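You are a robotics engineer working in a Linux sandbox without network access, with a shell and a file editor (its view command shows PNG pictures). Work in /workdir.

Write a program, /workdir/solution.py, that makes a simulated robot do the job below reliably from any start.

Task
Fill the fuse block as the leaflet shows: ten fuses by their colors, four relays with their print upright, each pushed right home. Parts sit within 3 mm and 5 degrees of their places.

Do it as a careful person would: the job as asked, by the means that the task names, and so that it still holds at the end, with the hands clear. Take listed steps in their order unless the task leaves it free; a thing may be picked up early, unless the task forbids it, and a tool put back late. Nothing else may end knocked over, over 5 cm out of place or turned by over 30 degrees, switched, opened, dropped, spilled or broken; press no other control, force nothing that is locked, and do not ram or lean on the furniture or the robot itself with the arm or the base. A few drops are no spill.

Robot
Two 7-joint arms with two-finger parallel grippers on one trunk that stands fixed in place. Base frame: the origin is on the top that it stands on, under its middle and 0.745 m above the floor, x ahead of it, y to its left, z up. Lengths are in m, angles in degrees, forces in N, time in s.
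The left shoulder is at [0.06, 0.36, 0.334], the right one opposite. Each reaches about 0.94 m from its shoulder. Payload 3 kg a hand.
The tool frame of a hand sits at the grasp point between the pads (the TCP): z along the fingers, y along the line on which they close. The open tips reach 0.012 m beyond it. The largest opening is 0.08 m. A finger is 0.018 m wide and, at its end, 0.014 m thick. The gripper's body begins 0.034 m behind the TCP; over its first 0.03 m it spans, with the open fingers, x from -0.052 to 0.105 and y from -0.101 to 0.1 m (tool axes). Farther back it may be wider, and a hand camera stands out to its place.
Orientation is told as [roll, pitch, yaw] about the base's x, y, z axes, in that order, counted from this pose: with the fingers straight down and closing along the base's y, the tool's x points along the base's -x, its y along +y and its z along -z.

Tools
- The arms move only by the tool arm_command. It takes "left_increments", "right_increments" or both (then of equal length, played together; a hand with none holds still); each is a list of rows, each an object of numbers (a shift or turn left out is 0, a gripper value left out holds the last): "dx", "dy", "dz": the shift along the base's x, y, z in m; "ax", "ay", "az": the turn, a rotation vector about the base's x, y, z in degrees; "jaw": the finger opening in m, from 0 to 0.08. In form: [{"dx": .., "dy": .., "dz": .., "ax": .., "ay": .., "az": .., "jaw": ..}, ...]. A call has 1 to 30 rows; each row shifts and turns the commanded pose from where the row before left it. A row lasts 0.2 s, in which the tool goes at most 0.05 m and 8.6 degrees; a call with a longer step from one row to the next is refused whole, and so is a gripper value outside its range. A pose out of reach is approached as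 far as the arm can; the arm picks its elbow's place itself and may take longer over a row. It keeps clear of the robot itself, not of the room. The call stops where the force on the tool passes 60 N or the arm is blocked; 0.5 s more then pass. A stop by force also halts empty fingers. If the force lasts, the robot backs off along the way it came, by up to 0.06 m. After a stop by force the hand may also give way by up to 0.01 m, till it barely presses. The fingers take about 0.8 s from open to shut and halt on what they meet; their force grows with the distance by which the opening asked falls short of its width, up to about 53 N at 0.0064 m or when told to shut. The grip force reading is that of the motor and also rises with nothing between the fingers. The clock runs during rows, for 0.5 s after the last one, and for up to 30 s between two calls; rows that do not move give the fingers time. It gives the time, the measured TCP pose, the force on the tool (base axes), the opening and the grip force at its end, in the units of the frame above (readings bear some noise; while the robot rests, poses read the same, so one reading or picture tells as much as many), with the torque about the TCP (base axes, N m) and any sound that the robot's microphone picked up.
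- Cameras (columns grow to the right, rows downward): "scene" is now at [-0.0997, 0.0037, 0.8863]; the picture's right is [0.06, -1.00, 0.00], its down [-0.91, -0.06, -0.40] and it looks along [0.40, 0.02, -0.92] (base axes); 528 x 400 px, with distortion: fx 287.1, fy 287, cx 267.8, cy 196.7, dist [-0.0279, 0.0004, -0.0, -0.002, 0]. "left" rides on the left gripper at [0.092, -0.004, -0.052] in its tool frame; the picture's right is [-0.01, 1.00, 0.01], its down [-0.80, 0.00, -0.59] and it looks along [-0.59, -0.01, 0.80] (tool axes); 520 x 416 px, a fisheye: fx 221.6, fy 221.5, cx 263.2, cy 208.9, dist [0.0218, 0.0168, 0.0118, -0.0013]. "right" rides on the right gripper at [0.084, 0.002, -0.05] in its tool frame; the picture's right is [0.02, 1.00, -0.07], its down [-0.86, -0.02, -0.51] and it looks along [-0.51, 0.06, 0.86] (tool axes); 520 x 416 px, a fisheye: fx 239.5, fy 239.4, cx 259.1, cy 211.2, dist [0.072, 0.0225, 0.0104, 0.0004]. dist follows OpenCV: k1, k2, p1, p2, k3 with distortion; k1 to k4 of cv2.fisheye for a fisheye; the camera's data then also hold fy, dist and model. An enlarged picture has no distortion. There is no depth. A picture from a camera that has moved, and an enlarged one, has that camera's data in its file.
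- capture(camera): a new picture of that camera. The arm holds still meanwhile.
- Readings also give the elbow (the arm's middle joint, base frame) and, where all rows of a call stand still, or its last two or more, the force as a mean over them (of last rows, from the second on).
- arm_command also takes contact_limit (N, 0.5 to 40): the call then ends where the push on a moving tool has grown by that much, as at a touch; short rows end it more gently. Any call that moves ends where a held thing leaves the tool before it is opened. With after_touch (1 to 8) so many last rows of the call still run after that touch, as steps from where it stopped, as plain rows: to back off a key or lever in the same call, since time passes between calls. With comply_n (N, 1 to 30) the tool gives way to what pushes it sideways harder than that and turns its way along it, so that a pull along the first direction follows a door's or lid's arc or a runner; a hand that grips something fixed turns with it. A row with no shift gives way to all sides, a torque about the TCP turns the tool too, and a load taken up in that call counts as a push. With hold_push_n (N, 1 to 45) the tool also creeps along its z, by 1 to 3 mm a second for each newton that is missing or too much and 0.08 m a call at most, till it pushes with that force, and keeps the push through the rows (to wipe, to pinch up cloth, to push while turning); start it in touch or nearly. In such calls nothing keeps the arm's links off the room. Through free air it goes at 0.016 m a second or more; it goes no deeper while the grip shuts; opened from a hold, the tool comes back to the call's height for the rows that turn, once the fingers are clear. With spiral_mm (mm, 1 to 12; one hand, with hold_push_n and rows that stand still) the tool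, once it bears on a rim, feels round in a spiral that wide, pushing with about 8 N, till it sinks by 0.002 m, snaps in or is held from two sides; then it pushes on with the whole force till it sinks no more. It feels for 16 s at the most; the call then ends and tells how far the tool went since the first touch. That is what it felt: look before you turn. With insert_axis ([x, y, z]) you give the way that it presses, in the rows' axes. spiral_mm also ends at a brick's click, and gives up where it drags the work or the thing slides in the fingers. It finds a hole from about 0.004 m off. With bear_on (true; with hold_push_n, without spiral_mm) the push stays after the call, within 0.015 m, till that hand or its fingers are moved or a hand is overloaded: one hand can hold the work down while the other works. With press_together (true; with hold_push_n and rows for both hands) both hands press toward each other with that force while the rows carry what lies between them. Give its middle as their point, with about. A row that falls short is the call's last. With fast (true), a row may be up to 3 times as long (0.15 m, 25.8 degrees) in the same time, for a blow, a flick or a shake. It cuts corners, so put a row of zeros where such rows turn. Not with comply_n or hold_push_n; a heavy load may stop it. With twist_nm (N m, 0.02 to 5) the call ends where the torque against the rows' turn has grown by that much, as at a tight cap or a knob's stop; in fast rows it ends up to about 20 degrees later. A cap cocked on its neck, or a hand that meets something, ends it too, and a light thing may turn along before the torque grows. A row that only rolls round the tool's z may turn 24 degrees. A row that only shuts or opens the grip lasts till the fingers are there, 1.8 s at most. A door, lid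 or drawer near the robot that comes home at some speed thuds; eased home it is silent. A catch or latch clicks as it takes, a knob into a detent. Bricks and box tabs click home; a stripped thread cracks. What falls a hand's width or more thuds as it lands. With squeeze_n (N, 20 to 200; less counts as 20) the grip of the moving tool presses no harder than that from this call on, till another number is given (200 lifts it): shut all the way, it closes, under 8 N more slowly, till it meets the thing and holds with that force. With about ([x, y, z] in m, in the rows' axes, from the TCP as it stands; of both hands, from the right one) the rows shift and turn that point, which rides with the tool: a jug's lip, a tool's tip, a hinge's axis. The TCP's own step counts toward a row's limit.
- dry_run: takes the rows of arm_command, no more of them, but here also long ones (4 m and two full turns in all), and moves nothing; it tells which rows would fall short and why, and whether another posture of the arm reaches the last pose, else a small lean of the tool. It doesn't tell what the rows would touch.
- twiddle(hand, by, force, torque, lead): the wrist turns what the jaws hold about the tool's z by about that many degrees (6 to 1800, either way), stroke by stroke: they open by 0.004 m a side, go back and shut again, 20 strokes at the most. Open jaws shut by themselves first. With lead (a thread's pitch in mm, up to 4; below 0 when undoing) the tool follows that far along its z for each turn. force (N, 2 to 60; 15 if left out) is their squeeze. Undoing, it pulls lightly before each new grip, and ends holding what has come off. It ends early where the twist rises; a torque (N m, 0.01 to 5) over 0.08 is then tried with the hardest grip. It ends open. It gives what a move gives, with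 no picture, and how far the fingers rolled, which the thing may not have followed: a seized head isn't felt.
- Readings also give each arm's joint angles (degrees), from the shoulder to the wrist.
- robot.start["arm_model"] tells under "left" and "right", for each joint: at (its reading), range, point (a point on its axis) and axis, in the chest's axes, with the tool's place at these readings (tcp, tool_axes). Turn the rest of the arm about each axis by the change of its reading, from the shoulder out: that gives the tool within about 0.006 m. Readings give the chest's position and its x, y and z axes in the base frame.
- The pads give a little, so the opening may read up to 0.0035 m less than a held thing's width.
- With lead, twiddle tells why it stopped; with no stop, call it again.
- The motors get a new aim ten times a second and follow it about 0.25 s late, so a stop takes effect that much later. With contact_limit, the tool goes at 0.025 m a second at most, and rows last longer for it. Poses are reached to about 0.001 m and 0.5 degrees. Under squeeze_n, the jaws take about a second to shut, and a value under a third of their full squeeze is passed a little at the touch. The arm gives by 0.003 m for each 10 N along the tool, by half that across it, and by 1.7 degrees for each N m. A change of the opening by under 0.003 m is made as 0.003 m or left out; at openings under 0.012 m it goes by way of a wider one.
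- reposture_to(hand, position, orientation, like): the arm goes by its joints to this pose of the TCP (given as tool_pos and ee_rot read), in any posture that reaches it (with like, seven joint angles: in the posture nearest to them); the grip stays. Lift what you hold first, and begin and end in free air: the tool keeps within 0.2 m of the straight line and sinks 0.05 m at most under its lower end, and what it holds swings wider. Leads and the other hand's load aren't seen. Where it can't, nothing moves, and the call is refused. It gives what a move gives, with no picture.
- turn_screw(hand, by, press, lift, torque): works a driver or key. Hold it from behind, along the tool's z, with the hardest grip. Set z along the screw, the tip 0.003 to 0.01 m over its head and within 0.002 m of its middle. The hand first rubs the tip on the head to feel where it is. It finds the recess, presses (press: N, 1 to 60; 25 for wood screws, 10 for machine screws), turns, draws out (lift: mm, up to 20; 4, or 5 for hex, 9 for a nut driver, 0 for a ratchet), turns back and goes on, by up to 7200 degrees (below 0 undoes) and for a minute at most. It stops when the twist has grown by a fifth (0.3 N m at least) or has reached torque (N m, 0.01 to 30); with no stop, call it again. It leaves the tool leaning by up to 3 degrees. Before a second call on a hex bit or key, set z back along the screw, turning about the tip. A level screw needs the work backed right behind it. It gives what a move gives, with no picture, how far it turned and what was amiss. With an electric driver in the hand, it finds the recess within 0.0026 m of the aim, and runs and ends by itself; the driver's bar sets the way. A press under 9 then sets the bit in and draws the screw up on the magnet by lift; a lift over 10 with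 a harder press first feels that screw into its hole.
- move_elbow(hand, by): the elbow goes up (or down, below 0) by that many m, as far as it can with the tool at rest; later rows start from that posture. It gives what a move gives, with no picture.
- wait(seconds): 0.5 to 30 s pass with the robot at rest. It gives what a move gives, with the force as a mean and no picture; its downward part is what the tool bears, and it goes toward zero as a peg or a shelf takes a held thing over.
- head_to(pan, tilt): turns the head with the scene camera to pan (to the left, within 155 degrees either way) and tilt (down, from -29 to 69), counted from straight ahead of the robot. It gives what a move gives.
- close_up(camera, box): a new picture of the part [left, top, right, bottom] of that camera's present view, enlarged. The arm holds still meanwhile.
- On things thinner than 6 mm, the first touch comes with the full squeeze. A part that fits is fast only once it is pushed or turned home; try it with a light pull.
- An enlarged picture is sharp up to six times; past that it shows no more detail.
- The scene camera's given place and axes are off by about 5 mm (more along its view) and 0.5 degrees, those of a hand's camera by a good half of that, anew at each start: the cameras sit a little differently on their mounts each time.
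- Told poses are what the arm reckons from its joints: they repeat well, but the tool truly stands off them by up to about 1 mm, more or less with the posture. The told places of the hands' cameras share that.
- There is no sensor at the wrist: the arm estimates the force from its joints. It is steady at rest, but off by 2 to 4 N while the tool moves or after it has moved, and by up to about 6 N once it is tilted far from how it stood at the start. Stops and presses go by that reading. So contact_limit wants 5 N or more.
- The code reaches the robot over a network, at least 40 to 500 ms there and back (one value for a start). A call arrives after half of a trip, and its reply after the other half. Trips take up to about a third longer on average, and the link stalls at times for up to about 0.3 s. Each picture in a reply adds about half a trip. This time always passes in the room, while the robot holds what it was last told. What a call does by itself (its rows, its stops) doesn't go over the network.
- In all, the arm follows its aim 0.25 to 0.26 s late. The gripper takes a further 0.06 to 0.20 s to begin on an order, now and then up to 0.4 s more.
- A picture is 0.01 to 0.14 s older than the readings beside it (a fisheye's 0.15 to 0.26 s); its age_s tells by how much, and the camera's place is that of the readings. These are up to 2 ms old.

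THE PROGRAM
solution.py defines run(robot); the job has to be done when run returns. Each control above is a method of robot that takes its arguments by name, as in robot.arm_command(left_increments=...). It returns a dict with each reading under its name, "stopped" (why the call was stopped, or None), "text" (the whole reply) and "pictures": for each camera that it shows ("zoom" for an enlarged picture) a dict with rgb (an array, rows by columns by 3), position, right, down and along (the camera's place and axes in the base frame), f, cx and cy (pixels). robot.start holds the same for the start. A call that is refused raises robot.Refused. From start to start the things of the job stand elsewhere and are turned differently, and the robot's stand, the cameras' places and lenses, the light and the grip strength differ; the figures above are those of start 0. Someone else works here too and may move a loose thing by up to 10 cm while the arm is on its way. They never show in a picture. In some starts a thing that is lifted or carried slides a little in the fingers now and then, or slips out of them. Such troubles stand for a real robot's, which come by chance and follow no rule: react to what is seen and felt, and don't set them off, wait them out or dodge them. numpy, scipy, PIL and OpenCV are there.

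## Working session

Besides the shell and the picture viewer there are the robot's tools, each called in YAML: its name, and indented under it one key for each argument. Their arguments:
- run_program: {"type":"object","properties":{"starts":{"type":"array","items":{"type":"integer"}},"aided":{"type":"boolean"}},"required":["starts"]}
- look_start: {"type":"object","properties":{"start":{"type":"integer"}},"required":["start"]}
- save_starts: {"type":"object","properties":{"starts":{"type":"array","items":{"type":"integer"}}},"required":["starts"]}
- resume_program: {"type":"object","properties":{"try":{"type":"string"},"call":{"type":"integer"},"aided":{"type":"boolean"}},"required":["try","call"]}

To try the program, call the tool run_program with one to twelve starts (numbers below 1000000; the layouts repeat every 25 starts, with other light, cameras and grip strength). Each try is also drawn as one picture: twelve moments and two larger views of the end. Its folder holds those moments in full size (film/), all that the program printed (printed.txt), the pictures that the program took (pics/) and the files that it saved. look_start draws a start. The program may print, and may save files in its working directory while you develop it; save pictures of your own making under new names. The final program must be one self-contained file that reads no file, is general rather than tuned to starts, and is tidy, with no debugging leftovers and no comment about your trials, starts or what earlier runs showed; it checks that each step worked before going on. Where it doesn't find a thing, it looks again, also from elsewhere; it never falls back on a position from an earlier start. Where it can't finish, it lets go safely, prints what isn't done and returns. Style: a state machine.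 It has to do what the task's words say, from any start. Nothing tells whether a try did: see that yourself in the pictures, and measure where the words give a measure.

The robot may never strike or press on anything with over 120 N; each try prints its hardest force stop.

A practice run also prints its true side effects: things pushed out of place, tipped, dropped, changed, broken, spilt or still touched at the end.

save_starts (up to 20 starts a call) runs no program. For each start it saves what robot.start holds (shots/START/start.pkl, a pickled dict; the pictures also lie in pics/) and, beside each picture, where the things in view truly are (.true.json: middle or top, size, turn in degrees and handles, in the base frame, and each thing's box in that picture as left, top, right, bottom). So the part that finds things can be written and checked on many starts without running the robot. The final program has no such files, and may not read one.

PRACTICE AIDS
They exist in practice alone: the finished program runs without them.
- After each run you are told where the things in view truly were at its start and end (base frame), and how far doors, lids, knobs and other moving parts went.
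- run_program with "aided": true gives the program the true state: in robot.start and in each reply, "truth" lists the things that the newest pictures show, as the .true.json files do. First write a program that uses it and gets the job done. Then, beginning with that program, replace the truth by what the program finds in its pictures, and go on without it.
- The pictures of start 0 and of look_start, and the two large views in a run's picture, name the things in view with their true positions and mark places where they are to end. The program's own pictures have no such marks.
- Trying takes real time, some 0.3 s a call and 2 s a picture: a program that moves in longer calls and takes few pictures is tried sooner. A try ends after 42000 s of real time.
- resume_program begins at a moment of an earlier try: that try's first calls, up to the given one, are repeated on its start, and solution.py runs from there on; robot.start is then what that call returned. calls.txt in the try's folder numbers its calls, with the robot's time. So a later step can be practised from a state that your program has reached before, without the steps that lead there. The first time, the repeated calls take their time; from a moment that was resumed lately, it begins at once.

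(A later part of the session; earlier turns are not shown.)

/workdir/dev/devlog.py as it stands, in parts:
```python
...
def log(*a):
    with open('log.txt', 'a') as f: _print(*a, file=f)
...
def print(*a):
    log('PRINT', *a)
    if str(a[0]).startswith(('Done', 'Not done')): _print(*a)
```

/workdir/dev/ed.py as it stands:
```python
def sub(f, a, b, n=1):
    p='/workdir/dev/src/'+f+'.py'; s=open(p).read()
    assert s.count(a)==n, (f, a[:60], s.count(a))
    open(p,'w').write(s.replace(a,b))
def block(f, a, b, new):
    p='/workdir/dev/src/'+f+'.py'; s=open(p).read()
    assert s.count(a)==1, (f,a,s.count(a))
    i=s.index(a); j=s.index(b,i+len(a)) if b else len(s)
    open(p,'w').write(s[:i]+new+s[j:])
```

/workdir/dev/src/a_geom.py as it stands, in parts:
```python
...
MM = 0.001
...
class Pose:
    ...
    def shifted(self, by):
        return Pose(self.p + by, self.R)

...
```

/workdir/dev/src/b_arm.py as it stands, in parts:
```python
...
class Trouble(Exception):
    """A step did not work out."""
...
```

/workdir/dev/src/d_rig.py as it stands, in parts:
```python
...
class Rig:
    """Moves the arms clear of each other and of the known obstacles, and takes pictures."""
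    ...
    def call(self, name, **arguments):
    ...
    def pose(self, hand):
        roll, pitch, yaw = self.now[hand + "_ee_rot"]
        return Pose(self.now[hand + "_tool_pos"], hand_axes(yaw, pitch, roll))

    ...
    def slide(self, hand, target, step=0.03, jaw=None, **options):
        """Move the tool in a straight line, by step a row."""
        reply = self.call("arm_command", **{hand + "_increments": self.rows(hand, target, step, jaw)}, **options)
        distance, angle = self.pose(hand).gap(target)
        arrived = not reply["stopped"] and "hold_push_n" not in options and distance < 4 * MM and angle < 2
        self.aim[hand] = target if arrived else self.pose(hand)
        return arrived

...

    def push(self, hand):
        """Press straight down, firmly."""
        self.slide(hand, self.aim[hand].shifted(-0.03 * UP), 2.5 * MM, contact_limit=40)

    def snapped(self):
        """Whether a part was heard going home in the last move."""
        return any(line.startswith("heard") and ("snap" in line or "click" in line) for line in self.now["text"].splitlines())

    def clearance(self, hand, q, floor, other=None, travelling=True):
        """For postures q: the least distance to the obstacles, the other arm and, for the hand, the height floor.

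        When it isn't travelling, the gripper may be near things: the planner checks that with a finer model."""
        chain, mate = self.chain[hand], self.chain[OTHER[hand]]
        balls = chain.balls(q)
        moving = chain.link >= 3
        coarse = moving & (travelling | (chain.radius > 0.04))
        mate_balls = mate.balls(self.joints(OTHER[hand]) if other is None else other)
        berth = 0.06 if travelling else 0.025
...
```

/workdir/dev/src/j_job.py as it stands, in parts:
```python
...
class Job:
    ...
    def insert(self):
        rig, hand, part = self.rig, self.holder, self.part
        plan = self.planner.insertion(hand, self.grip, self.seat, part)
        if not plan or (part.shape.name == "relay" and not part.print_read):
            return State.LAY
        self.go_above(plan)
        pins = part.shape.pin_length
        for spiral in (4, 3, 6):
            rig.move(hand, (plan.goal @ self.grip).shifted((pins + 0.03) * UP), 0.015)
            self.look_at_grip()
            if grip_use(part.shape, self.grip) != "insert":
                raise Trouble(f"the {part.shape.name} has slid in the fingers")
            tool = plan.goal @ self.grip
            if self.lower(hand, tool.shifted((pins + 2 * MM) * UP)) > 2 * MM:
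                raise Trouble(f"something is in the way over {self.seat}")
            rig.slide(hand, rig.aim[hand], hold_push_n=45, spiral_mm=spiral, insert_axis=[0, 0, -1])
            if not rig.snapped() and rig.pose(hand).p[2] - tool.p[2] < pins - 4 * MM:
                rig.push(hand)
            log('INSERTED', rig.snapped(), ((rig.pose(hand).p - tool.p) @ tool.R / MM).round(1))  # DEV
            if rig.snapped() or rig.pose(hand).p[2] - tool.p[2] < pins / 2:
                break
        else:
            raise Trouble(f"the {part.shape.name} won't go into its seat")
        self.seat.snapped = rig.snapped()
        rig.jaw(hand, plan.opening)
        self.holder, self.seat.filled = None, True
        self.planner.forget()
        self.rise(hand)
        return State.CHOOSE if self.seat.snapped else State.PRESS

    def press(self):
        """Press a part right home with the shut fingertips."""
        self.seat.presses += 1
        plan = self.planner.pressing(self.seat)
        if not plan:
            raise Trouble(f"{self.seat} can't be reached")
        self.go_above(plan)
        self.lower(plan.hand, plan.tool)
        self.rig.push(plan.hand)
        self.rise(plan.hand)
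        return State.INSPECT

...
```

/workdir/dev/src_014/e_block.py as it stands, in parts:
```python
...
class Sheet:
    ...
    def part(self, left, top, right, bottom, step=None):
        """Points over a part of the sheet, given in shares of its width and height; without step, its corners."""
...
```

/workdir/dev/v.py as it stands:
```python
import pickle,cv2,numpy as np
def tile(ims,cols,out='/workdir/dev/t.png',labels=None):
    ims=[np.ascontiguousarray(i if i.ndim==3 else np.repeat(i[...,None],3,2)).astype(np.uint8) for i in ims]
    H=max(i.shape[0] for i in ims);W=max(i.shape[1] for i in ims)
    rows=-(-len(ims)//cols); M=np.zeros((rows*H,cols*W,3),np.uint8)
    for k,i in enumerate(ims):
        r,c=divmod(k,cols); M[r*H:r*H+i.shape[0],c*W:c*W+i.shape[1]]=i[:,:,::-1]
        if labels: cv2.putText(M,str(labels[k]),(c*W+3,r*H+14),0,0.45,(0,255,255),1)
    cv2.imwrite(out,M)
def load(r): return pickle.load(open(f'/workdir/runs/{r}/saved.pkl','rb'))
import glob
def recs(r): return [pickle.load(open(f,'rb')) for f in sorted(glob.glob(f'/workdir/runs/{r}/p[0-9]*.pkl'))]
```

```bash
cd /workdir/runs; sed -n '752,776p' 019_start11/log.txt | grep -E "close_up|SEAT"; sed -n '1130,1163p' 019_start11/log.txt | grep -E "close_up|SEAT"; cd ../dev; cat > t24.py <<'E'
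import pickle,re,sys
from v import *
L=open('/workdir/runs/019_start11/log.txt').read().split('\n')
ids=[int(re.search(r'#(\d+)',l).group(1)) for l in L[751:776] if 'close_up' in l][-3:]+[525]
ims=[]
for i in ids:
    d=pickle.load(open('/workdir/runs/019_start11/p%04d.pkl'%i,'rb')); ims.append(d['pic']['rgb'])
    if d['truth']:
        print(i,[ (t) for t in d['truth'] if 'fuse' in str(t.get('name',''))][:10] if i==ids[0] else '')
tile(ims,2,labels=ids)
E
python t24.py
```

```text
   #543 close_up right [171, 115, 359, 303] wall 1176 cpu 77
   #545 close_up right [172, 116, 360, 304] wall 1178 cpu 77
   #547 close_up right [171, 116, 359, 304] wall 1182 cpu 77
SEAT relay 1 from the left 0.62 [-0.7  0.1  0.7]
SEAT relay 2 from the left 0.67 [-0.2 -0.4  0.7]
SEAT fuse 2 from the left 0.60 [-0.1  0.1 -0.2]
SEAT fuse 5 from the left 0.58 [ 0.4 -0.1  0.5]
SEAT fuse 4 from the left 0.57 [0.2 0.2 0.1]
   #549 close_up right [171, 115, 359, 304] wall 1185 cpu 78
   #551 close_up right [171, 116, 360, 304] wall 1188 cpu 78
   #553 close_up right [170, 115, 359, 304] wall 1192 cpu 78
SEAT relay 3 from the left 0.59 [ 0.7 -0.4  0.5]
SEAT relay 4 from the left 0.62 [-0.3 -0.1  0.3]
SEAT fuse 9 from the left 0.62 [ 0.4 -0.1 -0.3]
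SEAT fuse 7 from the left 0.58 [0.3 0.1 3.1]
   #795 close_up right [170, 115, 359, 303] wall 1672 cpu 89
   #797 close_up right [171, 114, 359, 303] wall 1674 cpu 89
   #799 close_up right [170, 114, 359, 303] wall 1677 cpu 89
SEAT relay 1 from the left 0.62 [-0.6  0.1  0.8]
SEAT relay 2 from the left 0.64 [-0.1 -0.4  0.7]
SEAT fuse 2 from the left 0.62 [ 0.1 -0.   0.7]
SEAT fuse 5 from the left 0.56 [ 0.6 -0.   0.7]
SEAT fuse 4 from the left 0.52 [0.3 0.2 0.5]
SEAT fuse 1 from the left 0.56 [0.  0.2 0.2]
SEAT fuse 3 from the left 0.58 [0.5 0.2 0.7]
   #801 close_up right [171, 115, 360, 304] wall 1681 cpu 89
   #803 close_up right [170, 115, 359, 303] wall 1684 cpu 89
   #805 close_up right [170, 114, 359, 303] wall 1687 cpu 89
SEAT relay 3 from the left 0.55 [ 0.4 -0.6  0.8]
SEAT relay 4 from the left 0.61 [-0.5 -0.1  0.8]
SEAT fuse 9 from the left 0.58 [ 0.3 -0.1  0.6]
SEAT fuse 7 from the left 0.53 [ 0.4 -0.   3.6]
SEAT fuse 8 from the left 0.60 [ 0.3 -0.1  0.3]
SEAT fuse 6 from the left 0.56 [ 0.3 -0.4  0.2]
SEAT fuse 10 from the left 0.63 [ 0.2 -0.2  0.3]
549 [{'name': 'maxi fuse', 'centre': [0.275, -0.072, 0.035], 'size': [0.028, 0.009, 0.033], 'yaw': 174.0, 'tilt': 1, 'foot_top_z': [0.018, 0.052]}, {'name': 'maxi fuse', 'centre': [0.26, -0.221, 0.035], 'size': [0.028, 0.009, 0.033], 'yaw': 174.0, 'tilt': 0, 'foot_top_z': [0.018, 0.051]}, {'name': 'maxi fuse', 'centre': [0.269, -0.136, 0.035], 'size': [0.028, 0.009, 0.033], 'yaw': -6.0, 'tilt': 1, 'foot_top_z': [0.018, 0.052]}, {'name': 'maxi fuse', 'centre': [0.271, -0.115, 0.035], 'size': [0.028, 0.009, 0.033], 'yaw': 174.0, 'tilt': 0, 'foot_top_z': [0.018, 0.051]}, {'name': 'maxi fuse', 'centre': [0.264, -0.179, 0.039], 'size': [0.028, 0.009, 0.033], 'yaw': 174.0, 'tilt': 0, 'foot_top_z': [0.022, 0.055]}, {'name':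 'maxi fuse', 'centre': [0.536, 0.023, -0.004], 'size': [0.028, 0.009, 0.033], 'yaw': -39.0, 'tilt': 90, 'foot_top_z': [-0.009, 0.0]}, {'name': 'maxi fuse', 'centre': [0.475, -0.018, -0.004], 'size': [0.028, 0.009, 0.033], 'yaw': 137.0, 'tilt': 90, 'foot_top_z': [-0.009, 0.0]}, {'name': 'maxi fuse', 'centre': [0.242, 0.116, 0.013], 'size': [0.028, 0.009, 0.033], 'yaw': 163.0, 'tilt': 0, 'foot_top_z': [-0.003, 0.03]}, {'name': 'maxi fuse', 'centre': [0.397, 0.044, -0.004], 'size': [0.028, 0.009, 0.033], 'yaw': -172.0, 'tilt': 90, 'foot_top_z': [-0.009, 0.0]}, {'name': 'maxi fuse', 'centre': [0.411, -0.042, -0.004], 'size': [0.028, 0.009, 0.033], 'yaw': -134.0, 'tilt': 90, 'foot_top_z': [-0.009, 0.0]}]
551 
553 
525 
```

View /workdir/dev/t.png

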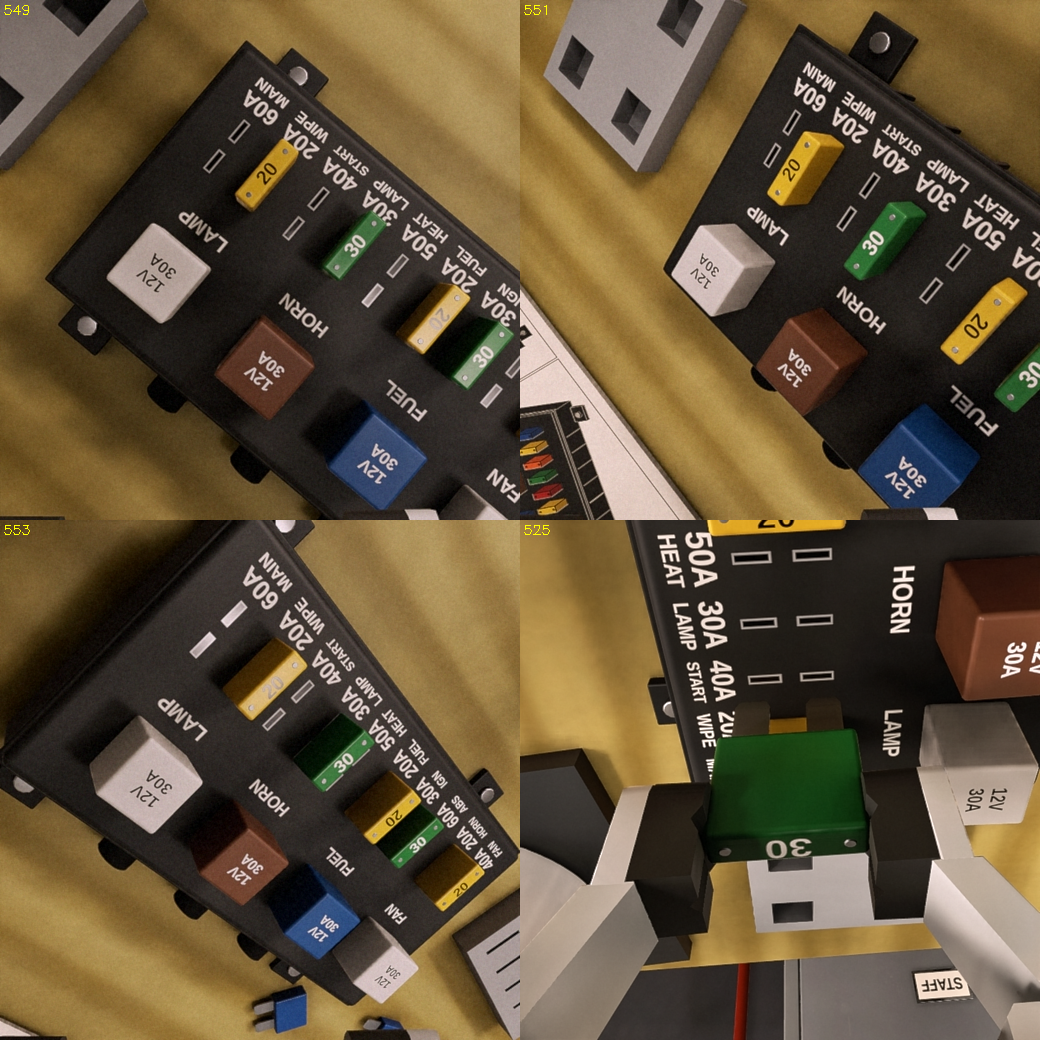

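```bash
cd /workdir; grep -nE "^ *53[3-8]\b" runs/019_start11/calls.txt | cut -c1-200; head -3 runs/019_start11/calls.txt | cut -c1-200; cat dev/x_probe.py | head -30; cat dev/ed.py
```

```text
533:533 1053.0 s arm_command
534:534 1054.0 s arm_command
535:535 1057.5 s arm_command
536:536 1060.0 s arm_command
537:537 1061.6 s arm_command
538:538 1062.6 s arm_command
1 1.5 s arm_command
2 3.7 s arm_command
3 5.5 s arm_command

def run(robot):
    job = Job(robot); job.find_leaflets(); rig = job.rig
    out = []; rnd = np.random.default_rng(1)
    def rows(a, b, n):
        ch = np.r_[b.p - a.p, rotvec(b.R @ a.R.T)] / n
        return [dict(zip(("dx", "dy", "dz", "ax", "ay", "az"), ch.tolist()))] * n
    for name, hand, centre, far, near, azs, home, n in (
            ('other', 'left', [0.06, -0.36, 0], 0.27, 0.10, (-35, 80), [0.33, -0.2, 0.15], 260),
            ('mast', 'left', [0, 0, 0], 0.2, 0.03, (-30, 70), [0.25, 0.05, 0.15], 200),
            ('mast', 'right', [0, 0, 0], 0.2, 0.03, (-70, 40), [0.25, -0.05, 0.15], 100),
            ('own', 'right', [0.06, -0.36, 0], 0.28, 0.10, (-40, 70), [0.36, -0.33, 0.15], 240)):
        rig.park(OTHER[hand])
        rig.travel(hand, Pose(home, hand_axes(-SIDE[hand] * (110 if name != 'own' else 45))))
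        for _ in range(n):
            way = turn(UP, rnd.uniform(*azs)) @ EX
            lean = rnd.choice([0, 12, 27, 42]) if name != 'own' else rnd.choice([12, 27, 42, 50])
            yaw = -SIDE[hand] * ((110 if name != 'own' else 45) + rnd.uniform(-150, 150))
            R = max((hand_axes(yaw, s * lean) for s in (1, -1)), key=lambda R: -R[:, 2] @ way)
            z = rnd.choice([0.012, 0.03, 0.11])
            a, b = Pose(centre + far * way + z * UP, R), Pose(centre + near * way + z * UP, R)
            try:
                t = robot.dry_run(**{hand + '_increments': rows(rig.aim[hand], a, 4) + rows(a, b, 26)})['text']
            except robot.Refused as e:
                t = 'REFUSED ' + str(e)
            out.append(dict(name=name, hand=hand, a=a.p, b=b.p, R=R, text=t, lean=lean, yaw=yaw))
        pickle.dump(out, open('probe.pkl', 'wb'))
def sub(f, a, b, n=1):
    p='/workdir/dev/src/'+f+'.py'; s=open(p).read()
    assert s.count(a)==n, (f, a[:60], s.count(a))
    open(p,'w').write(s.replace(a,b))
def block(f, a, b, new):
    p='/workdir/dev/src/'+f+'.py'; s=open(p).read()
    assert s.count(a)==1, (f,a,s.count(a))
    i=s.index(a); j=s.index(b,i+len(a)) if b else len(s)
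    open(p,'w').write(s[:i]+new+s[j:])
```

```bash
cd /workdir; cp solution.py dev/solution_019.py; cat > solution.py <<'E'
def show(tag, o):
    extra = [l for l in o['text'].split('\n') if l.startswith(('heard', 'stopped', 'stop'))]
    print(tag, o['left_tool_pos'], o['left_ft_force'], str(extra)[:90])
def run(robot):
    show('start', robot.start)
    for k in range(12):
        o = robot.arm_command(left_increments=[{'dz': -0.001}] * 2 + [{}] * 3)
        show(k, o)
        if o['stopped'] or 'snap' in o['text']: break
    show('up', robot.arm_command(left_increments=[{'dz': 0.01}] * 7))
E
```

```text
(no output)
```

resume_program:
  try: "019_start11"
  call: 535

```text
start 11: the program ran to its end; ended at 1082 s after 13 calls; force stops 0; side effects: none; picture: runs/020_start11/film.png
truly, at the start (base frame, m): maxi fuse middle [0.303, 0.098, 0.013], turned 167.0 degrees; maxi fuse middle [0.249, 0.14, 0.013], turned 163.0 degrees; maxi fuse middle [0.256, 0.163, 0.013], turned 163.0 degrees; maxi fuse middle [0.425, -0.12, -0.004], turned -132.0 degrees; maxi fuse middle [0.253, 0.005, -0.004], turned 45.0 degrees; maxi fuse middle [0.536, 0.023, -0.004], turned -39.0 degrees; maxi fuse middle [0.475, -0.018, -0.004], turned 137.0 degrees; maxi fuse middle [0.242, 0.116, 0.013], turned 163.0 degrees; maxi fuse middle [0.397, 0.044, -0.004], turned -172.0 degrees; maxi fuse middle [0.411, -0.042, -0.004], turned -134.0 degrees; cube relay middle [0.136, -0.203, 0.005], turned 156.0 degrees; cube relay middle [0.173, -0.303, 0.005], turned -112.0 degrees; cube relay middle [0.414, -0.362, 0.005], turned 63.0 degrees; cube relay middle [0.388, -0.44, 0.005], turned 161.0 degrees; leaflet middle [0.567, -0.283, 0.128], turned -98.0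 degrees; relay holder middle [0.265, -0.368, 0.0], turned -97.0 degrees
truly, at the end (base frame, m): maxi fuse middle [0.275, -0.072, 0.035], turned 174.0 degrees; maxi fuse middle [0.26, -0.221, 0.035], turned 174.0 degrees; maxi fuse middle [0.269, -0.136, 0.035], turned -6.0 degrees; maxi fuse middle [0.271, -0.115, 0.035], turned 174.0 degrees; maxi fuse middle [0.264, -0.179, 0.038], turned 174.0 degrees; maxi fuse middle [0.536, 0.023, -0.004], turned -39.0 degrees; maxi fuse middle [0.475, -0.018, -0.004], turned 137.0 degrees; maxi fuse middle [0.242, 0.116, 0.013], turned 163.0 degrees; maxi fuse middle [0.397, 0.044, -0.004], turned -172.0 degrees; maxi fuse middle [0.411, -0.042, -0.004], turned -134.0 degrees; cube relay middle [0.321, -0.18, 0.038], turned -6.0 degrees; cube relay middle [0.332, -0.071, 0.038], turned -6.0 degrees; cube relay middle [0.315, -0.234, 0.038], turned -6.0 degrees; cube relay middle [0.326, -0.126, 0.038], turned -6.0 degrees; relay holder middle [0.265, -0.368, 0.0], turned -97.0 degrees; fuse holder middle [0.272, 0.107, 0.0], turned -107.0 degrees
start [0.264, -0.1783, 0.0674] [-0.6, -0.3, -0.1] ["stopped in row 12 (left hand): the force on the tool changed by as much as was asked; th
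0 [0.2639, -0.1787, 0.0672] [-1.3, 0.5, 3.3] []
1 [0.264, -0.1786, 0.0672] [-2.1, 1.1, 7.7] []
2 [0.2643, -0.1791, 0.0672] [-4.0, 2.3, 12.2] []
3 [0.2643, -0.1793, 0.0672] [-3.1, 4.8, 16.8] []
4 [0.2644, -0.1794, 0.0672] [-3.9, 6.9, 21.4] []
5 [0.2644, -0.1795, 0.0671] [-4.5, 8.9, 26.0] []
6 [0.2645, -0.1795, 0.0671] [-6.7, 10.1, 30.4] []
7 [0.2646, -0.1797, 0.0671] [-5.9, 12.9, 35.1] []
8 [0.2646, -0.1797, 0.0671] [-6.2, 13.9, 37.4] []
9 [0.2646, -0.1798, 0.067] [-6.8, 15.0, 41.9] []
10 [0.2647, -0.1798, 0.067] [-6.3, 14.9, 45.6] []
11 [0.2647, -0.1798, 0.0669] [-7.0, 16.8, 50.2] []
up [0.2643, -0.1778, 0.1134] [-0.7, 0.0, -0.7] []
```

```bash
cd /workdir; cat > solution.py <<'E'
def show(tag, o):
    extra = [l for l in o['text'].split('\n') if l.startswith(('heard', 'stopped'))]
    print(tag, o['left_tool_pos'], o['left_ft_force'], str(extra)[:60])
def run(robot):
    o = robot.start
    for k in range(16):
        f = o['left_ft_force']
        o = robot.arm_command(left_increments=[{'dz': -0.001, 'dx': f[0] * 0.0001, 'dy': f[1] * 0.0001}] * 2 + [{}] * 3)
        show(k, o)
        if o['stopped'] or 'snap' in o['text']: break
    show('up', robot.arm_command(left_increments=[{'dz': 0.01}] * 7))
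E
```

```text
(no output)
```

resume_program:
  try: "019_start11"
  call: 535

```text
start 11: the program ran to its end; ended at 1076 s after 10 calls; force stops 0; side effects: none; picture: runs/021_start11/film.png
truly, at the start (base frame, m): maxi fuse middle [0.303, 0.098, 0.013], turned 167.0 degrees; maxi fuse middle [0.249, 0.14, 0.013], turned 163.0 degrees; maxi fuse middle [0.256, 0.163, 0.013], turned 163.0 degrees; maxi fuse middle [0.425, -0.12, -0.004], turned -132.0 degrees; maxi fuse middle [0.253, 0.005, -0.004], turned 45.0 degrees; maxi fuse middle [0.536, 0.023, -0.004], turned -39.0 degrees; maxi fuse middle [0.475, -0.018, -0.004], turned 137.0 degrees; maxi fuse middle [0.242, 0.116, 0.013], turned 163.0 degrees; maxi fuse middle [0.397, 0.044, -0.004], turned -172.0 degrees; maxi fuse middle [0.411, -0.042, -0.004], turned -134.0 degrees; cube relay middle [0.136, -0.203, 0.005], turned 156.0 degrees; cube relay middle [0.173, -0.303, 0.005], turned -112.0 degrees; cube relay middle [0.414, -0.362, 0.005], turned 63.0 degrees; cube relay middle [0.388, -0.44, 0.005], turned 161.0 degrees; leaflet middle [0.567, -0.283, 0.128], turned -98.0 degrees; relay holder middle [0.265, -0.368, 0.0], turned -97.0 degrees
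truly, at the end (base frame, m): maxi fuse middle [0.275, -0.072, 0.035], turned 174.0 degrees; maxi fuse middle [0.26, -0.221, 0.035], turned 174.0 degrees; maxi fuse middle [0.269, -0.136, 0.035], turned -6.0 degrees; maxi fuse middle [0.271, -0.115, 0.035], turned 174.0 degrees; maxi fuse middle [0.264, -0.179, 0.035], turned 174.0 degrees; maxi fuse middle [0.536, 0.023, -0.004], turned -39.0 degrees; maxi fuse middle [0.475, -0.018, -0.004], turned 137.0 degrees; maxi fuse middle [0.242, 0.116, 0.013], turned 163.0 degrees; maxi fuse middle [0.397, 0.044, -0.004], turned -172.0 degrees; maxi fuse middle [0.411, -0.042, -0.004], turned -134.0 degrees; cube relay middle [0.321, -0.18, 0.038], turned -6.0 degrees; cube relay middle [0.332, -0.071, 0.038], turned -6.0 degrees; cube relay middle [0.315, -0.234, 0.038], turned -6.0 degrees; cube relay middle [0.326, -0.126, 0.038], turned -6.0 degrees; relay holder middle [0.265, -0.368, 0.0], turned -97.0 degrees; fuse holder middle [0.272, 0.107, 0.0], turned -107.0 degrees
0 [0.2639, -0.1787, 0.0672] [-1.3, 0.5, 3.3] []
1 [0.2639, -0.1786, 0.0672] [-1.1, 0.8, 7.2] []
2 [0.2644, -0.1792, 0.0672] [-1.5, 1.2, 12.2] []
3 [0.2644, -0.1792, 0.0671] [-1.2, 1.4, 16.0] []
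4 [0.2644, -0.1793, 0.0671] [-2.0, 3.4, 20.6] []
5 [0.2645, -0.1792, 0.067] [-1.2, 2.8, 24.1] []
6 [0.2645, -0.1793, 0.067] [-2.1, 4.8, 28.7] []
7 [0.2647, -0.1792, 0.0669] [-1.2, 4.6, 32.3] []
8 [0.2642, -0.1781, 0.0632] [0.1, 1.4, 27.0] ['heard: snap']
up [0.2622, -0.1737, 0.1197] [-1.2, -0.7, 0.0] []
```

```bash
cd /workdir/dev
python - <<'E'
from ed import *
block('d_rig','    def push(self, hand):','    def snapped(self):','''    def push(self, hand):
        """Press down till a part snaps home or the push is firm, and ease off. Returns whether it snapped.

        The arm flexes sideways under the push, which would jam the part, so each step gives way to that load."""
        rest, load = np.array(self.now[hand + "_ft_force"]), np.zeros(3)
        for _ in range(22):
            step = np.r_[0.2 * load[:2], -2] * MM
            reply = self.call("arm_command", **{hand + "_increments": [dict(zip(("dx", "dy", "dz"), step.tolist())), {}, {}]})
            self.aim[hand] = self.pose(hand) if reply["stopped"] else self.aim[hand].shifted(step)
            load = reply[hand + "_ft_force"] - rest
            if reply["stopped"] or self.snapped() or load[2] > 50:
                break
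        snapped = self.snapped()
        self.slide(hand, self.pose(hand), 5 * MM)
        return snapped

''')
sub('j_job','''            if not rig.snapped() and rig.pose(hand).p[2] - tool.p[2] < pins - 4 * MM:
                rig.push(hand)
            log('INSERTED', rig.snapped(), ((rig.pose(hand).p - tool.p) @ tool.R / MM).round(1))  # DEV
            if rig.snapped() or rig.pose(hand).p[2] - tool.p[2] < pins / 2:
                break
        else:
            raise Trouble(f"the {part.shape.name} won't go into its seat")
        self.seat.snapped = rig.snapped()
''','''            entered = rig.pose(hand).p[2] - tool.p[2] < pins - 4 * MM
            self.seat.snapped = rig.snapped() or (entered and rig.push(hand))
            log('INSERTED', self.seat.snapped, ((rig.pose(hand).p - tool.p) @ tool.R / MM).round(1))  # DEV
            if self.seat.snapped or rig.pose(hand).p[2] - tool.p[2] < pins / 2:
                break
        else:
            raise Trouble(f"the {part.shape.name} won't go into its seat")
''')
sub('j_job','''        self.rig.push(plan.hand)
''','''        self.seat.snapped |= self.rig.push(plan.hand)
''')
E
cd ../runs; grep -nE "TROUBLE" 019_start2/log.txt | cut -c1-260
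```

```text
795:TROUBLE PICK stopped in row 4 (left hand): the held thing left the tool; the commanded pose is now the measured one
960:TROUBLE PICK stopped in row 8 (left hand): the held thing left the tool; the commanded pose is now the measured one
1049:TROUBLE INSERT the right arm stopped on its way: stopped (right hand): the held thing left the tool; the commanded pose is now the measured one
1874:TROUBLE SURVEY the left arm stopped on its way: stopped (left hand): the force on the tool passed its limit at 79 N (the readings are from after the stop); the commanded pose is now the measured one
2683:TROUBLE PICK stopped in row 8 (left hand): the held thing left the tool; the commanded pose is now the measured one
2966:TROUBLE SURVEY the left arm stopped on its way: stopped (left hand): the force on the tool passed its limit at 76 N (the readings are from after the stop); the commanded pose is now the measured one
5723:TROUBLE PICK the right arm has no clear way
7402:TROUBLE PICK stopped in row 7 (right hand): the held thing left the tool; the commanded pose is now the measured one
7498:TROUBLE LAY something lies where the part was to go
7575:TROUBLE LAY something lies where the part was to go
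7615:TROUBLE LAY the left arm stopped on its way: stopped (left hand): the held thing left the tool; the commanded pose is now the measured one
7626:TROUBLE PICK the fuse isn't where it was seen
8207:TROUBLE SURVEY the left arm stopped on its way: None
9751:TROUBLE PICK stopped in row 8 (right hand): the held thing left the tool; the commanded pose is now the measured one
10082:TROUBLE PICK stopped in row 8 (right hand): the held thing left the tool; the commanded pose is now the measured one
10299:TROUBLE LAY stopped in row 4 (left hand): the held thing left the tool; the commanded pose is now the measured one
11847:TROUBLE LAY the left arm stopped on its way: stopped (left hand): the held thing left the tool; the commanded pose is now the measured one
12956:TROUBLE PICK the fuse isn't where it was seen
13752:TROUBLE SURVEY the left arm stopped on its way: None
14135:TROUBLE SURVEY the left arm stopped on its way: stopped (left hand): the force on the tool passed its limit at 80 N (the readings are from after the stop); the commanded pose is now the measured one
14725:TROUBLE SURVEY the left arm stopped on its way: None
14729:TROUBLE RECOVER stopped in row 2 (left hand): the force on the tool passed its limit at 74 N (the readings are from after the stop); the commanded pose is now the measured one
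```

```bash
cd /workdir/runs; for n in 1874 2966 8207 14135; do sed -n "$((n-4)),$((n-1))p" 019_start2/log.txt | cut -c1-200; echo; done; head -30 019_start2/log.txt | cut -c1-160; grep CAL 019_start2/log.txt | cut -c1-100
```

```text
   #1391 2417.4 repos l [0.3891, 0.1189, 0.1142] [-36.8, 22.7, -70.7] 0.0361 [-2.8, -0.6, 2.1] [26, 20, 3, 126, 14, 73, -41] dq 1 
   #1392 close_up left [179, 135, 331, 287] wall 2713 cpu 479
   #1393 2419.9 repos l [0.3288, 0.0911, 0.1196] [16.1, 19.2, -37.9] 0.0006 [4.0, 2.9, 1.8] [45, 6, 4, 144, -16, 52, 21] dq 14 stopped (left hand): the force on the tool passed its limit at 79 N 
PRINT SURVEY: the left arm stopped on its way: stopped (left hand): the force on the tool passed its limit at 79 N (the readings are from after the stop); the commanded pose is now the measured one

   #2200 3703.9 repos l [0.3888, 0.1174, 0.1158] [-36.4, 22.7, -70.8] 0.0081 [-0.9, -0.8, 3.7] [25, 20, 4, 126, 13, 73, -41] dq 1 
   #2201 close_up left [179, 135, 331, 287] wall 4173 cpu 780
   #2202 3706.4 repos l [0.3274, 0.0931, 0.1178] [15.3, 21.0, -38.4] 0.0 [4.9, 2.7, 1.8] [44, 7, 5, 144, -14, 53, 19] dq 15 stopped (left hand): the force on the tool passed its limit at 76 N 
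PRINT SURVEY: the left arm stopped on its way: stopped (left hand): the force on the tool passed its limit at 76 N (the readings are from after the stop); the commanded pose is now the measured one

   #6143 10061.1 repos l [0.4284, 0.1534, 0.1111] [-36.5, 22.8, -63.5] 0.038 [-3.5, -1.1, 3.0] [15, 23, 7, 123, 12, 74, -39] dq 0 
   #6144 close_up left [178, 136, 331, 288] wall 11269 cpu 2184
   #6145 10064.0 repos l [0.3414, 0.1005, 0.1176] [20.9, 10.5, -27.8] 0.0281 [43.3, 23.8, -4.6] [39, 5, 8, 147, -23, 47, 37] dq 8 
PRINT SURVEY: the left arm stopped on its way: None

   #10548 17470.0 repos l [0.3889, 0.1194, 0.1125] [-36.5, 23.0, -70.8] 0.038 [-3.4, -2.3, 2.3] [28, 20, 1, 125, 14, 73, -42] dq 1 
   #10549 close_up left [178, 136, 330, 289] wall 19502 cpu 3342
   #10550 17472.6 repos l [0.3283, 0.0914, 0.1184] [16.9, 19.4, -37.5] 0.0 [2.4, 0.2, -2.5] [48, 6, 1, 144, -16, 52, 21] dq 13 stopped (left hand): the force on the tool passed its limit at 80 N 
PRINT SURVEY: the left arm stopped on its way: stopped (left hand): the force on the tool passed its limit at 80 N (the readings are from after the stop); the commanded pose is now the measured one

== FIND_LEAFLETS 
   #1 1.0 arm_c l [0.5516, -0.0294, 0.3799] [0.0, 0.0, 0.2] 0.08 [1.3, 0.9, -1.5] [37, 12, 1, 95, 0, 72, 38]  
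   #2 2.5 arm_c l [0.4393, -0.0297, 0.3801] [-0.1, -0.2, 0.2] 0.08 [-0.3, 0.7, -0.2] [40, -2, 5, 114, 0, 67, 45]  
   #3 4.0 arm_c r [0.0688, -0.7789, 0.3796] [0.0, 0.1, 0.1] 0.08 [-0.2, 0.4, -0.4] [-85, -24, -3, 136, -1, 67, -87]  
   #4 4.9 arm_c r [0.0691, -0.7793, 0.3798] [0.0, 0.0, 0.1] 0.08 [-0.6, 0.1, -0.2] [-85, -24, -3, 136, -1, 67, -87]  
   #5 6.8 repos r [0.3004, -0.6202, 0.3598] [0.2, 0.0, -0.1] 0.08 [-2.0, -2.0, 0.1] [-57, -36, 8, 148, 5, 67, -52] dq 0 
   #6 8.9 repos l [0.4004, 0.2003, 0.4204] [0.0, -24.9, -0.2] 0.08 [1.4, -0.4, -1.5] [28, -46, 0, 153, -14, 52, 36] dq 1 
   #7 capture left  wall 7 cpu 0
   #8 11.9 repos l [0.2994, 0.6202, 0.3601] [0.2, -0.2, -0.1] 0.08 [-0.4, -0.7, -0.2] [-37, -36, -8, 148, -5, 67, -42] dq 1 
   #9 14.8 repos r [0.3998, -0.2001, 0.4197] [0.0, -25.1, -0.1] 0.08 [-0.1, 0.3, 0.3] [14, -48, 13, 154, 0, 50, 25] dq 0 
   #10 capture right  wall 12 cpu 0
== FIND_BLOCK 
   #11 21.7 repos r [0.4247, -0.5166, 0.3579] [-2.6, 31.5, -6.9] 0.08 [0.5, -0.9, 0.9] [-19, -7, 0, 121, -8, 96, -11] dq 1 
   #12 capture right  wall 22 cpu 4
   #13 close_up right [162, 109, 357, 247] wall 24 cpu 5
   #14 26.5 repos r [0.3641, -0.438, 0.1248] [-45.6, 19.3, -26.4] 0.08 [1.9, -0.7, 0.7] [10, 6, -8, 148, -33, 67, 45] dq 2 
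   #15 close_up right [190, 158, 392, 284] wall 29 cpu 7
   #16 30.5 repos r [0.3641, -0.5908, 0.1639] [33.9, 30.1, 12.5] 0.08 [0.4, -2.1, -1.3] [-37, 14, 0, 127, 2, 83, -42] dq 1 
   #17 close_up right [155, 170, 328, 260] wall 34 cpu 8
   #18 33.6 repos r [0.364, -0.5104, 0.3636] [-2.8, 31.6, -7.2] 0.08 [0.4, -1.7, -0.7] [-21, -18, 1, 131, -9, 96, -12] dq 1 
   #19 close_up right [201, 191, 318, 237] wall 38 cpu 8
   #20 37.5 repos r [0.3521, -0.5043, 0.1446] [11.0, 12.7, 65.4] 0.08 [-1.4, -0.6, 0.1] [-15, -10, -7, 161, -19, 42, -70] dq 2 
   #21 close_up right [159, 68, 322, 307] wall 43 cpu 10
   #22 41.8 repos r [0.2978, -0.5203, 0.2472] [16.6, 22.9, -68.6] 0.08 [-0.6, -0.4, -1.3] [-45, -32, -2, 162, 24, 66, 11] dq 2 
   #23 44.5 repos r [0.2959, -0.5421, 0.2541] [-16.8, 24.2, 170.8] 0.08 [-1.2, -0.2, 0.2] [-94, -58, 42, 169, 65, 80, 90] dq 4 
   #24 close_up right [187, 170, 340, 244] wall 50 cpu 11
CAL 5 [ 0.2945 -0.4967  0.0299] -0.008270196278401865 0.9461499544288049 7.60288485610032e-05 [(array([-0., -0.,  0.]), array([ 0.,  0., -0.])), (array([-0.0001
   #25 48.0 repos r [0.2997, -0.5537, 0.3125] [10.8, 11.9, -89.3] 0.08 [-1.1, 0.4, -1.6] [-73, -46, 23, 159, 34, 73, 20] dq 2 
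   #26 50.6 repos r [0.3001, -0.6198, 0.3598] [0.1, -0.1, 0.0] 0.08 [-0.8, -0.5, 0.1] [-57, -36, 9, 148, 6, 67, -52] dq 1 
   #27 52.6 repos l [0.5178, 0.4159, 0.3608] [-8.6, -3.2, -13.9] 0.08 [0.1, 2.1, -0.9] [-6, -15, -3, 131, 9, 64, -27] dq 0 
CAL 5 [ 0.2945 -0.4967  0.0299] -0.008270196278401865 0.9461499544288049 7.60288485610032e-05 [(arra
CAL 3 [ 0.2945 -0.4968  0.0301] -0.00796428794214888 0.9452254777744487 0.00013824697607744965 [(arr
```

View /workdir/runs/019_start2/film.png

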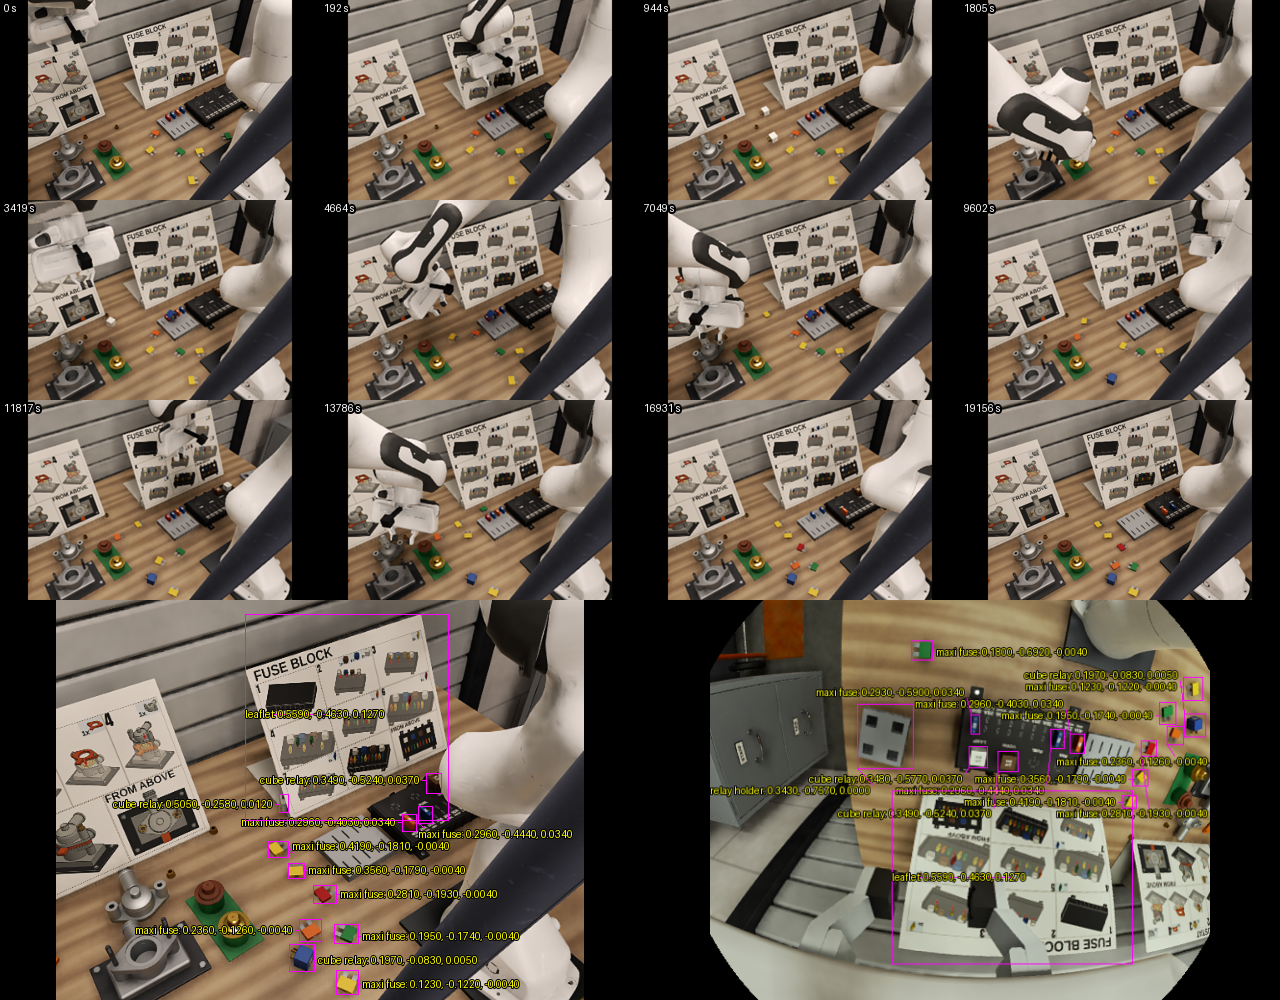

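```bash
cd /workdir/dev; cat lib.py; cat > t25.py <<'E'
import pickle,re,sys
from v import *
ims=[]
for i in (1390,1392,6144,10549):
    try: ims.append(pickle.load(open('/workdir/runs/019_start2/p%04d.pkl'%i,'rb'))['pic']['rgb'])
    except Exception as e: print(e)
tile(ims,2)
E
python t25.py; sed -n '1855,1874p' ../runs/019_start2/log.txt | cut -c1-150; ls ../runs | tr '\n' ' '
```

```text
from v import *
import time,sys
for _f in sorted(glob.glob('/workdir/dev/src/*.py')): exec(compile(open(_f).read(),_f,'exec'))
np.set_printoptions(precision=4,suppress=True,linewidth=200)
class M0:
    def __init__(s): s.error=Pose()
def pics(run):
    R=recs(run); ms={h:M0() for h in HANDS}
    for h in HANDS: ms[h].error=Pose(*R[-1]['err'][h])
    out=[]
    for r,f in zip(R,sorted(glob.glob(f'/workdir/runs/{run}/p[0-9]*.pkl'))):
        p=Picture(r['pic'],ms[r['hand']]); p.rec=r; p.n=int(f[-8:-4]); out.append(p)
        h=r['hand']; ro,pi,ya=r['now'][h+'_ee_rot']; p.tool=Pose(r['now'][h+'_tool_pos'],hand_axes(ya,pi,ro)); p.opening=r['now'][h+'_opening']
    return out,ms
def data(r):
    P,ms=pics(r); w=pickle.load(open(f'/workdir/runs/{r}/world.pkl','rb'))
    c=w.get('recal')
    if c:
        for h in HANDS: ms[h].error=Pose(*c[3][h])
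    else: c=w['block']
    w['blk']=Block(Pose(c[0],c[1]),c[2]); w['P']={p.n:p for p in P}
    w['shs']=[Sheet(Pose(p,R),size,sc) for p,R,size,sc in w['sheets']]
    for h in HANDS:
        o=[]
        for n,sl,px in w.get('seen',[]):
            p=w['P'][n]
            if p.rec['hand']==h: c=p.sample(w['blk'].at(plane(Pose(),span(0.108,0.0005),span(0.008,0.0005)-0.025))).reshape(-1,3); c=c[c.max(1)<245].mean(0); o.append(c/c.mean())
        ms[h].white=np.mean(o,0) if o else np.ones(3)
    return w
RUNS=['012_start%d'%s for s in (0,1,2,3,5,6,7,8,9,10,11)]+['013_start%d'%s for s in (29,12,13,14,15,16,17,18,19,20,21,22)]
COL=['yellow']*3+['green']*2+['orange']*2+['red']+['blue']*2+['brown','white','white','blue']
def draw(p,shape,pose,size=200,reach=0.033,screens=()):
    uv=p.pixels(pose.p); r=np.linalg.norm(p.pixels(pose.p+reach*p.pose.R[:,0])-uv); k=size/(2*r)
    im=cv2.warpAffine(p.rgb,np.array([[k,0,size/2-k*uv[0]],[0,k,size/2-k*uv[1]]]),(size,size))
    for u,wt in zip(p.pixels(pose(shape.points)),shape.weights(pose,p.pose.p,screens)):
        if wt>0: cv2.circle(im,tuple(int(round(v)) for v in (u-uv)*k+size/2),1,(0,255,255),-1)
    return im
def text(im,s,y=12):
    im=np.ascontiguousarray(im); cv2.putText(im,s,(2,y),0,0.4,(0,0,0),3); cv2.putText(im,s,(2,y),0,0.4,(255,255,255),1); return im
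CAND fuse [0.328 0.097 0.001] 0.41
CAND fuse [ 0.367 -0.787  0.014] 0.38
CAND fuse [ 0.36  -0.285  0.04 ] 0.38
CAND fuse [ 0.37  -0.785  0.034] 0.35
CAND fuse [ 0.272 -0.422  0.038] 0.35
CAND fuse [ 0.36  -0.299  0.039] 0.34
   #1383 2408.2 repos l [0.3933, 0.0836, 0.1298] [-2.3, 38.7, -44.9] 0.0361 [-1.9, -1.0, 0.4] [39, 21, 0, 120, -1, 76, -3] dq 1 
   #1384 close_up left [178, 136, 330, 288] wall 2704 cpu 478
   #1385 2410.2 repos l [0.4254, 0.1438, 0.1191] [-36.4, 22.7, -64.7] 0.0361 [-1.4, -0.5, 3.1] [23, 22, 1, 122, 14, 75, -41] dq 1 
   #1386 close_up left [178, 135, 330, 288] wall 2706 cpu 479
   #1387 2413.1 repos l [0.324, 0.0841, 0.1259] [19.2, 11.6, -30.9] 0.0361 [-0.3, 0.6, -2.5] [47, 3, 3, 147, -19, 48, 33] dq 2 
   #1388 close_up left [178, 135, 331, 288] wall 2708 cpu 479
STUDY fuse [0.3677 0.1133 0.0109] [0.69 0.1  0.72] score 0.17 hue -6 sat 0.01 False 3
   #1389 2415.3 repos l [0.3501, 0.0622, 0.1241] [-2.0, 38.3, -50.7] 0.0361 [-2.8, -0.9, 0.4] [42, 19, 3, 124, -1, 74, -2] dq 0 
   #1390 close_up left [178, 135, 331, 288] wall 2711 cpu 479
   #1391 2417.4 repos l [0.3891, 0.1189, 0.1142] [-36.8, 22.7, -70.7] 0.0361 [-2.8, -0.6, 2.1] [26, 20, 3, 126, 14, 73, -41] dq 1 
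   #1392 close_up left [179, 135, 331, 287] wall 2713 cpu 479
   #1393 2419.9 repos l [0.3288, 0.0911, 0.1196] [16.1, 19.2, -37.9] 0.0006 [4.0, 2.9, 1.8] [45, 6, 4, 144, -16, 52, 21] dq 14 stopped (left hand): th
PRINT SURVEY: the left arm stopped on its way: stopped (left hand): the force on the tool passed its limit at 79 N (the readings are from after the st
TROUBLE SURVEY the left arm stopped on its way: stopped (left hand): the force on the tool passed its limit at 79 N (the readings are from after the s
003_start0 004_start0 004_start13 004_start17 004_start25 004_start3 004_start50 005_start0 006_start0 007_start0 008_start0 009_start0 010_start3 011_start0 011_start1 011_start17 012_start0 012_start1 012_start10 012_start11 012_start2 012_start3 012_start4 012_start5 012_start6 012_start7 012_start8 012_start9 013_start12 013_start13 013_start14 013_start15 013_start16 013_start17 013_start18 013_start19 013_start20 013_start21 013_start22 013_start29 014_start0 014_start7 016_start0 017_start0 018_start11 018_start2 019_start11 019_start2 019_start6 020_start11 021_start11 
```

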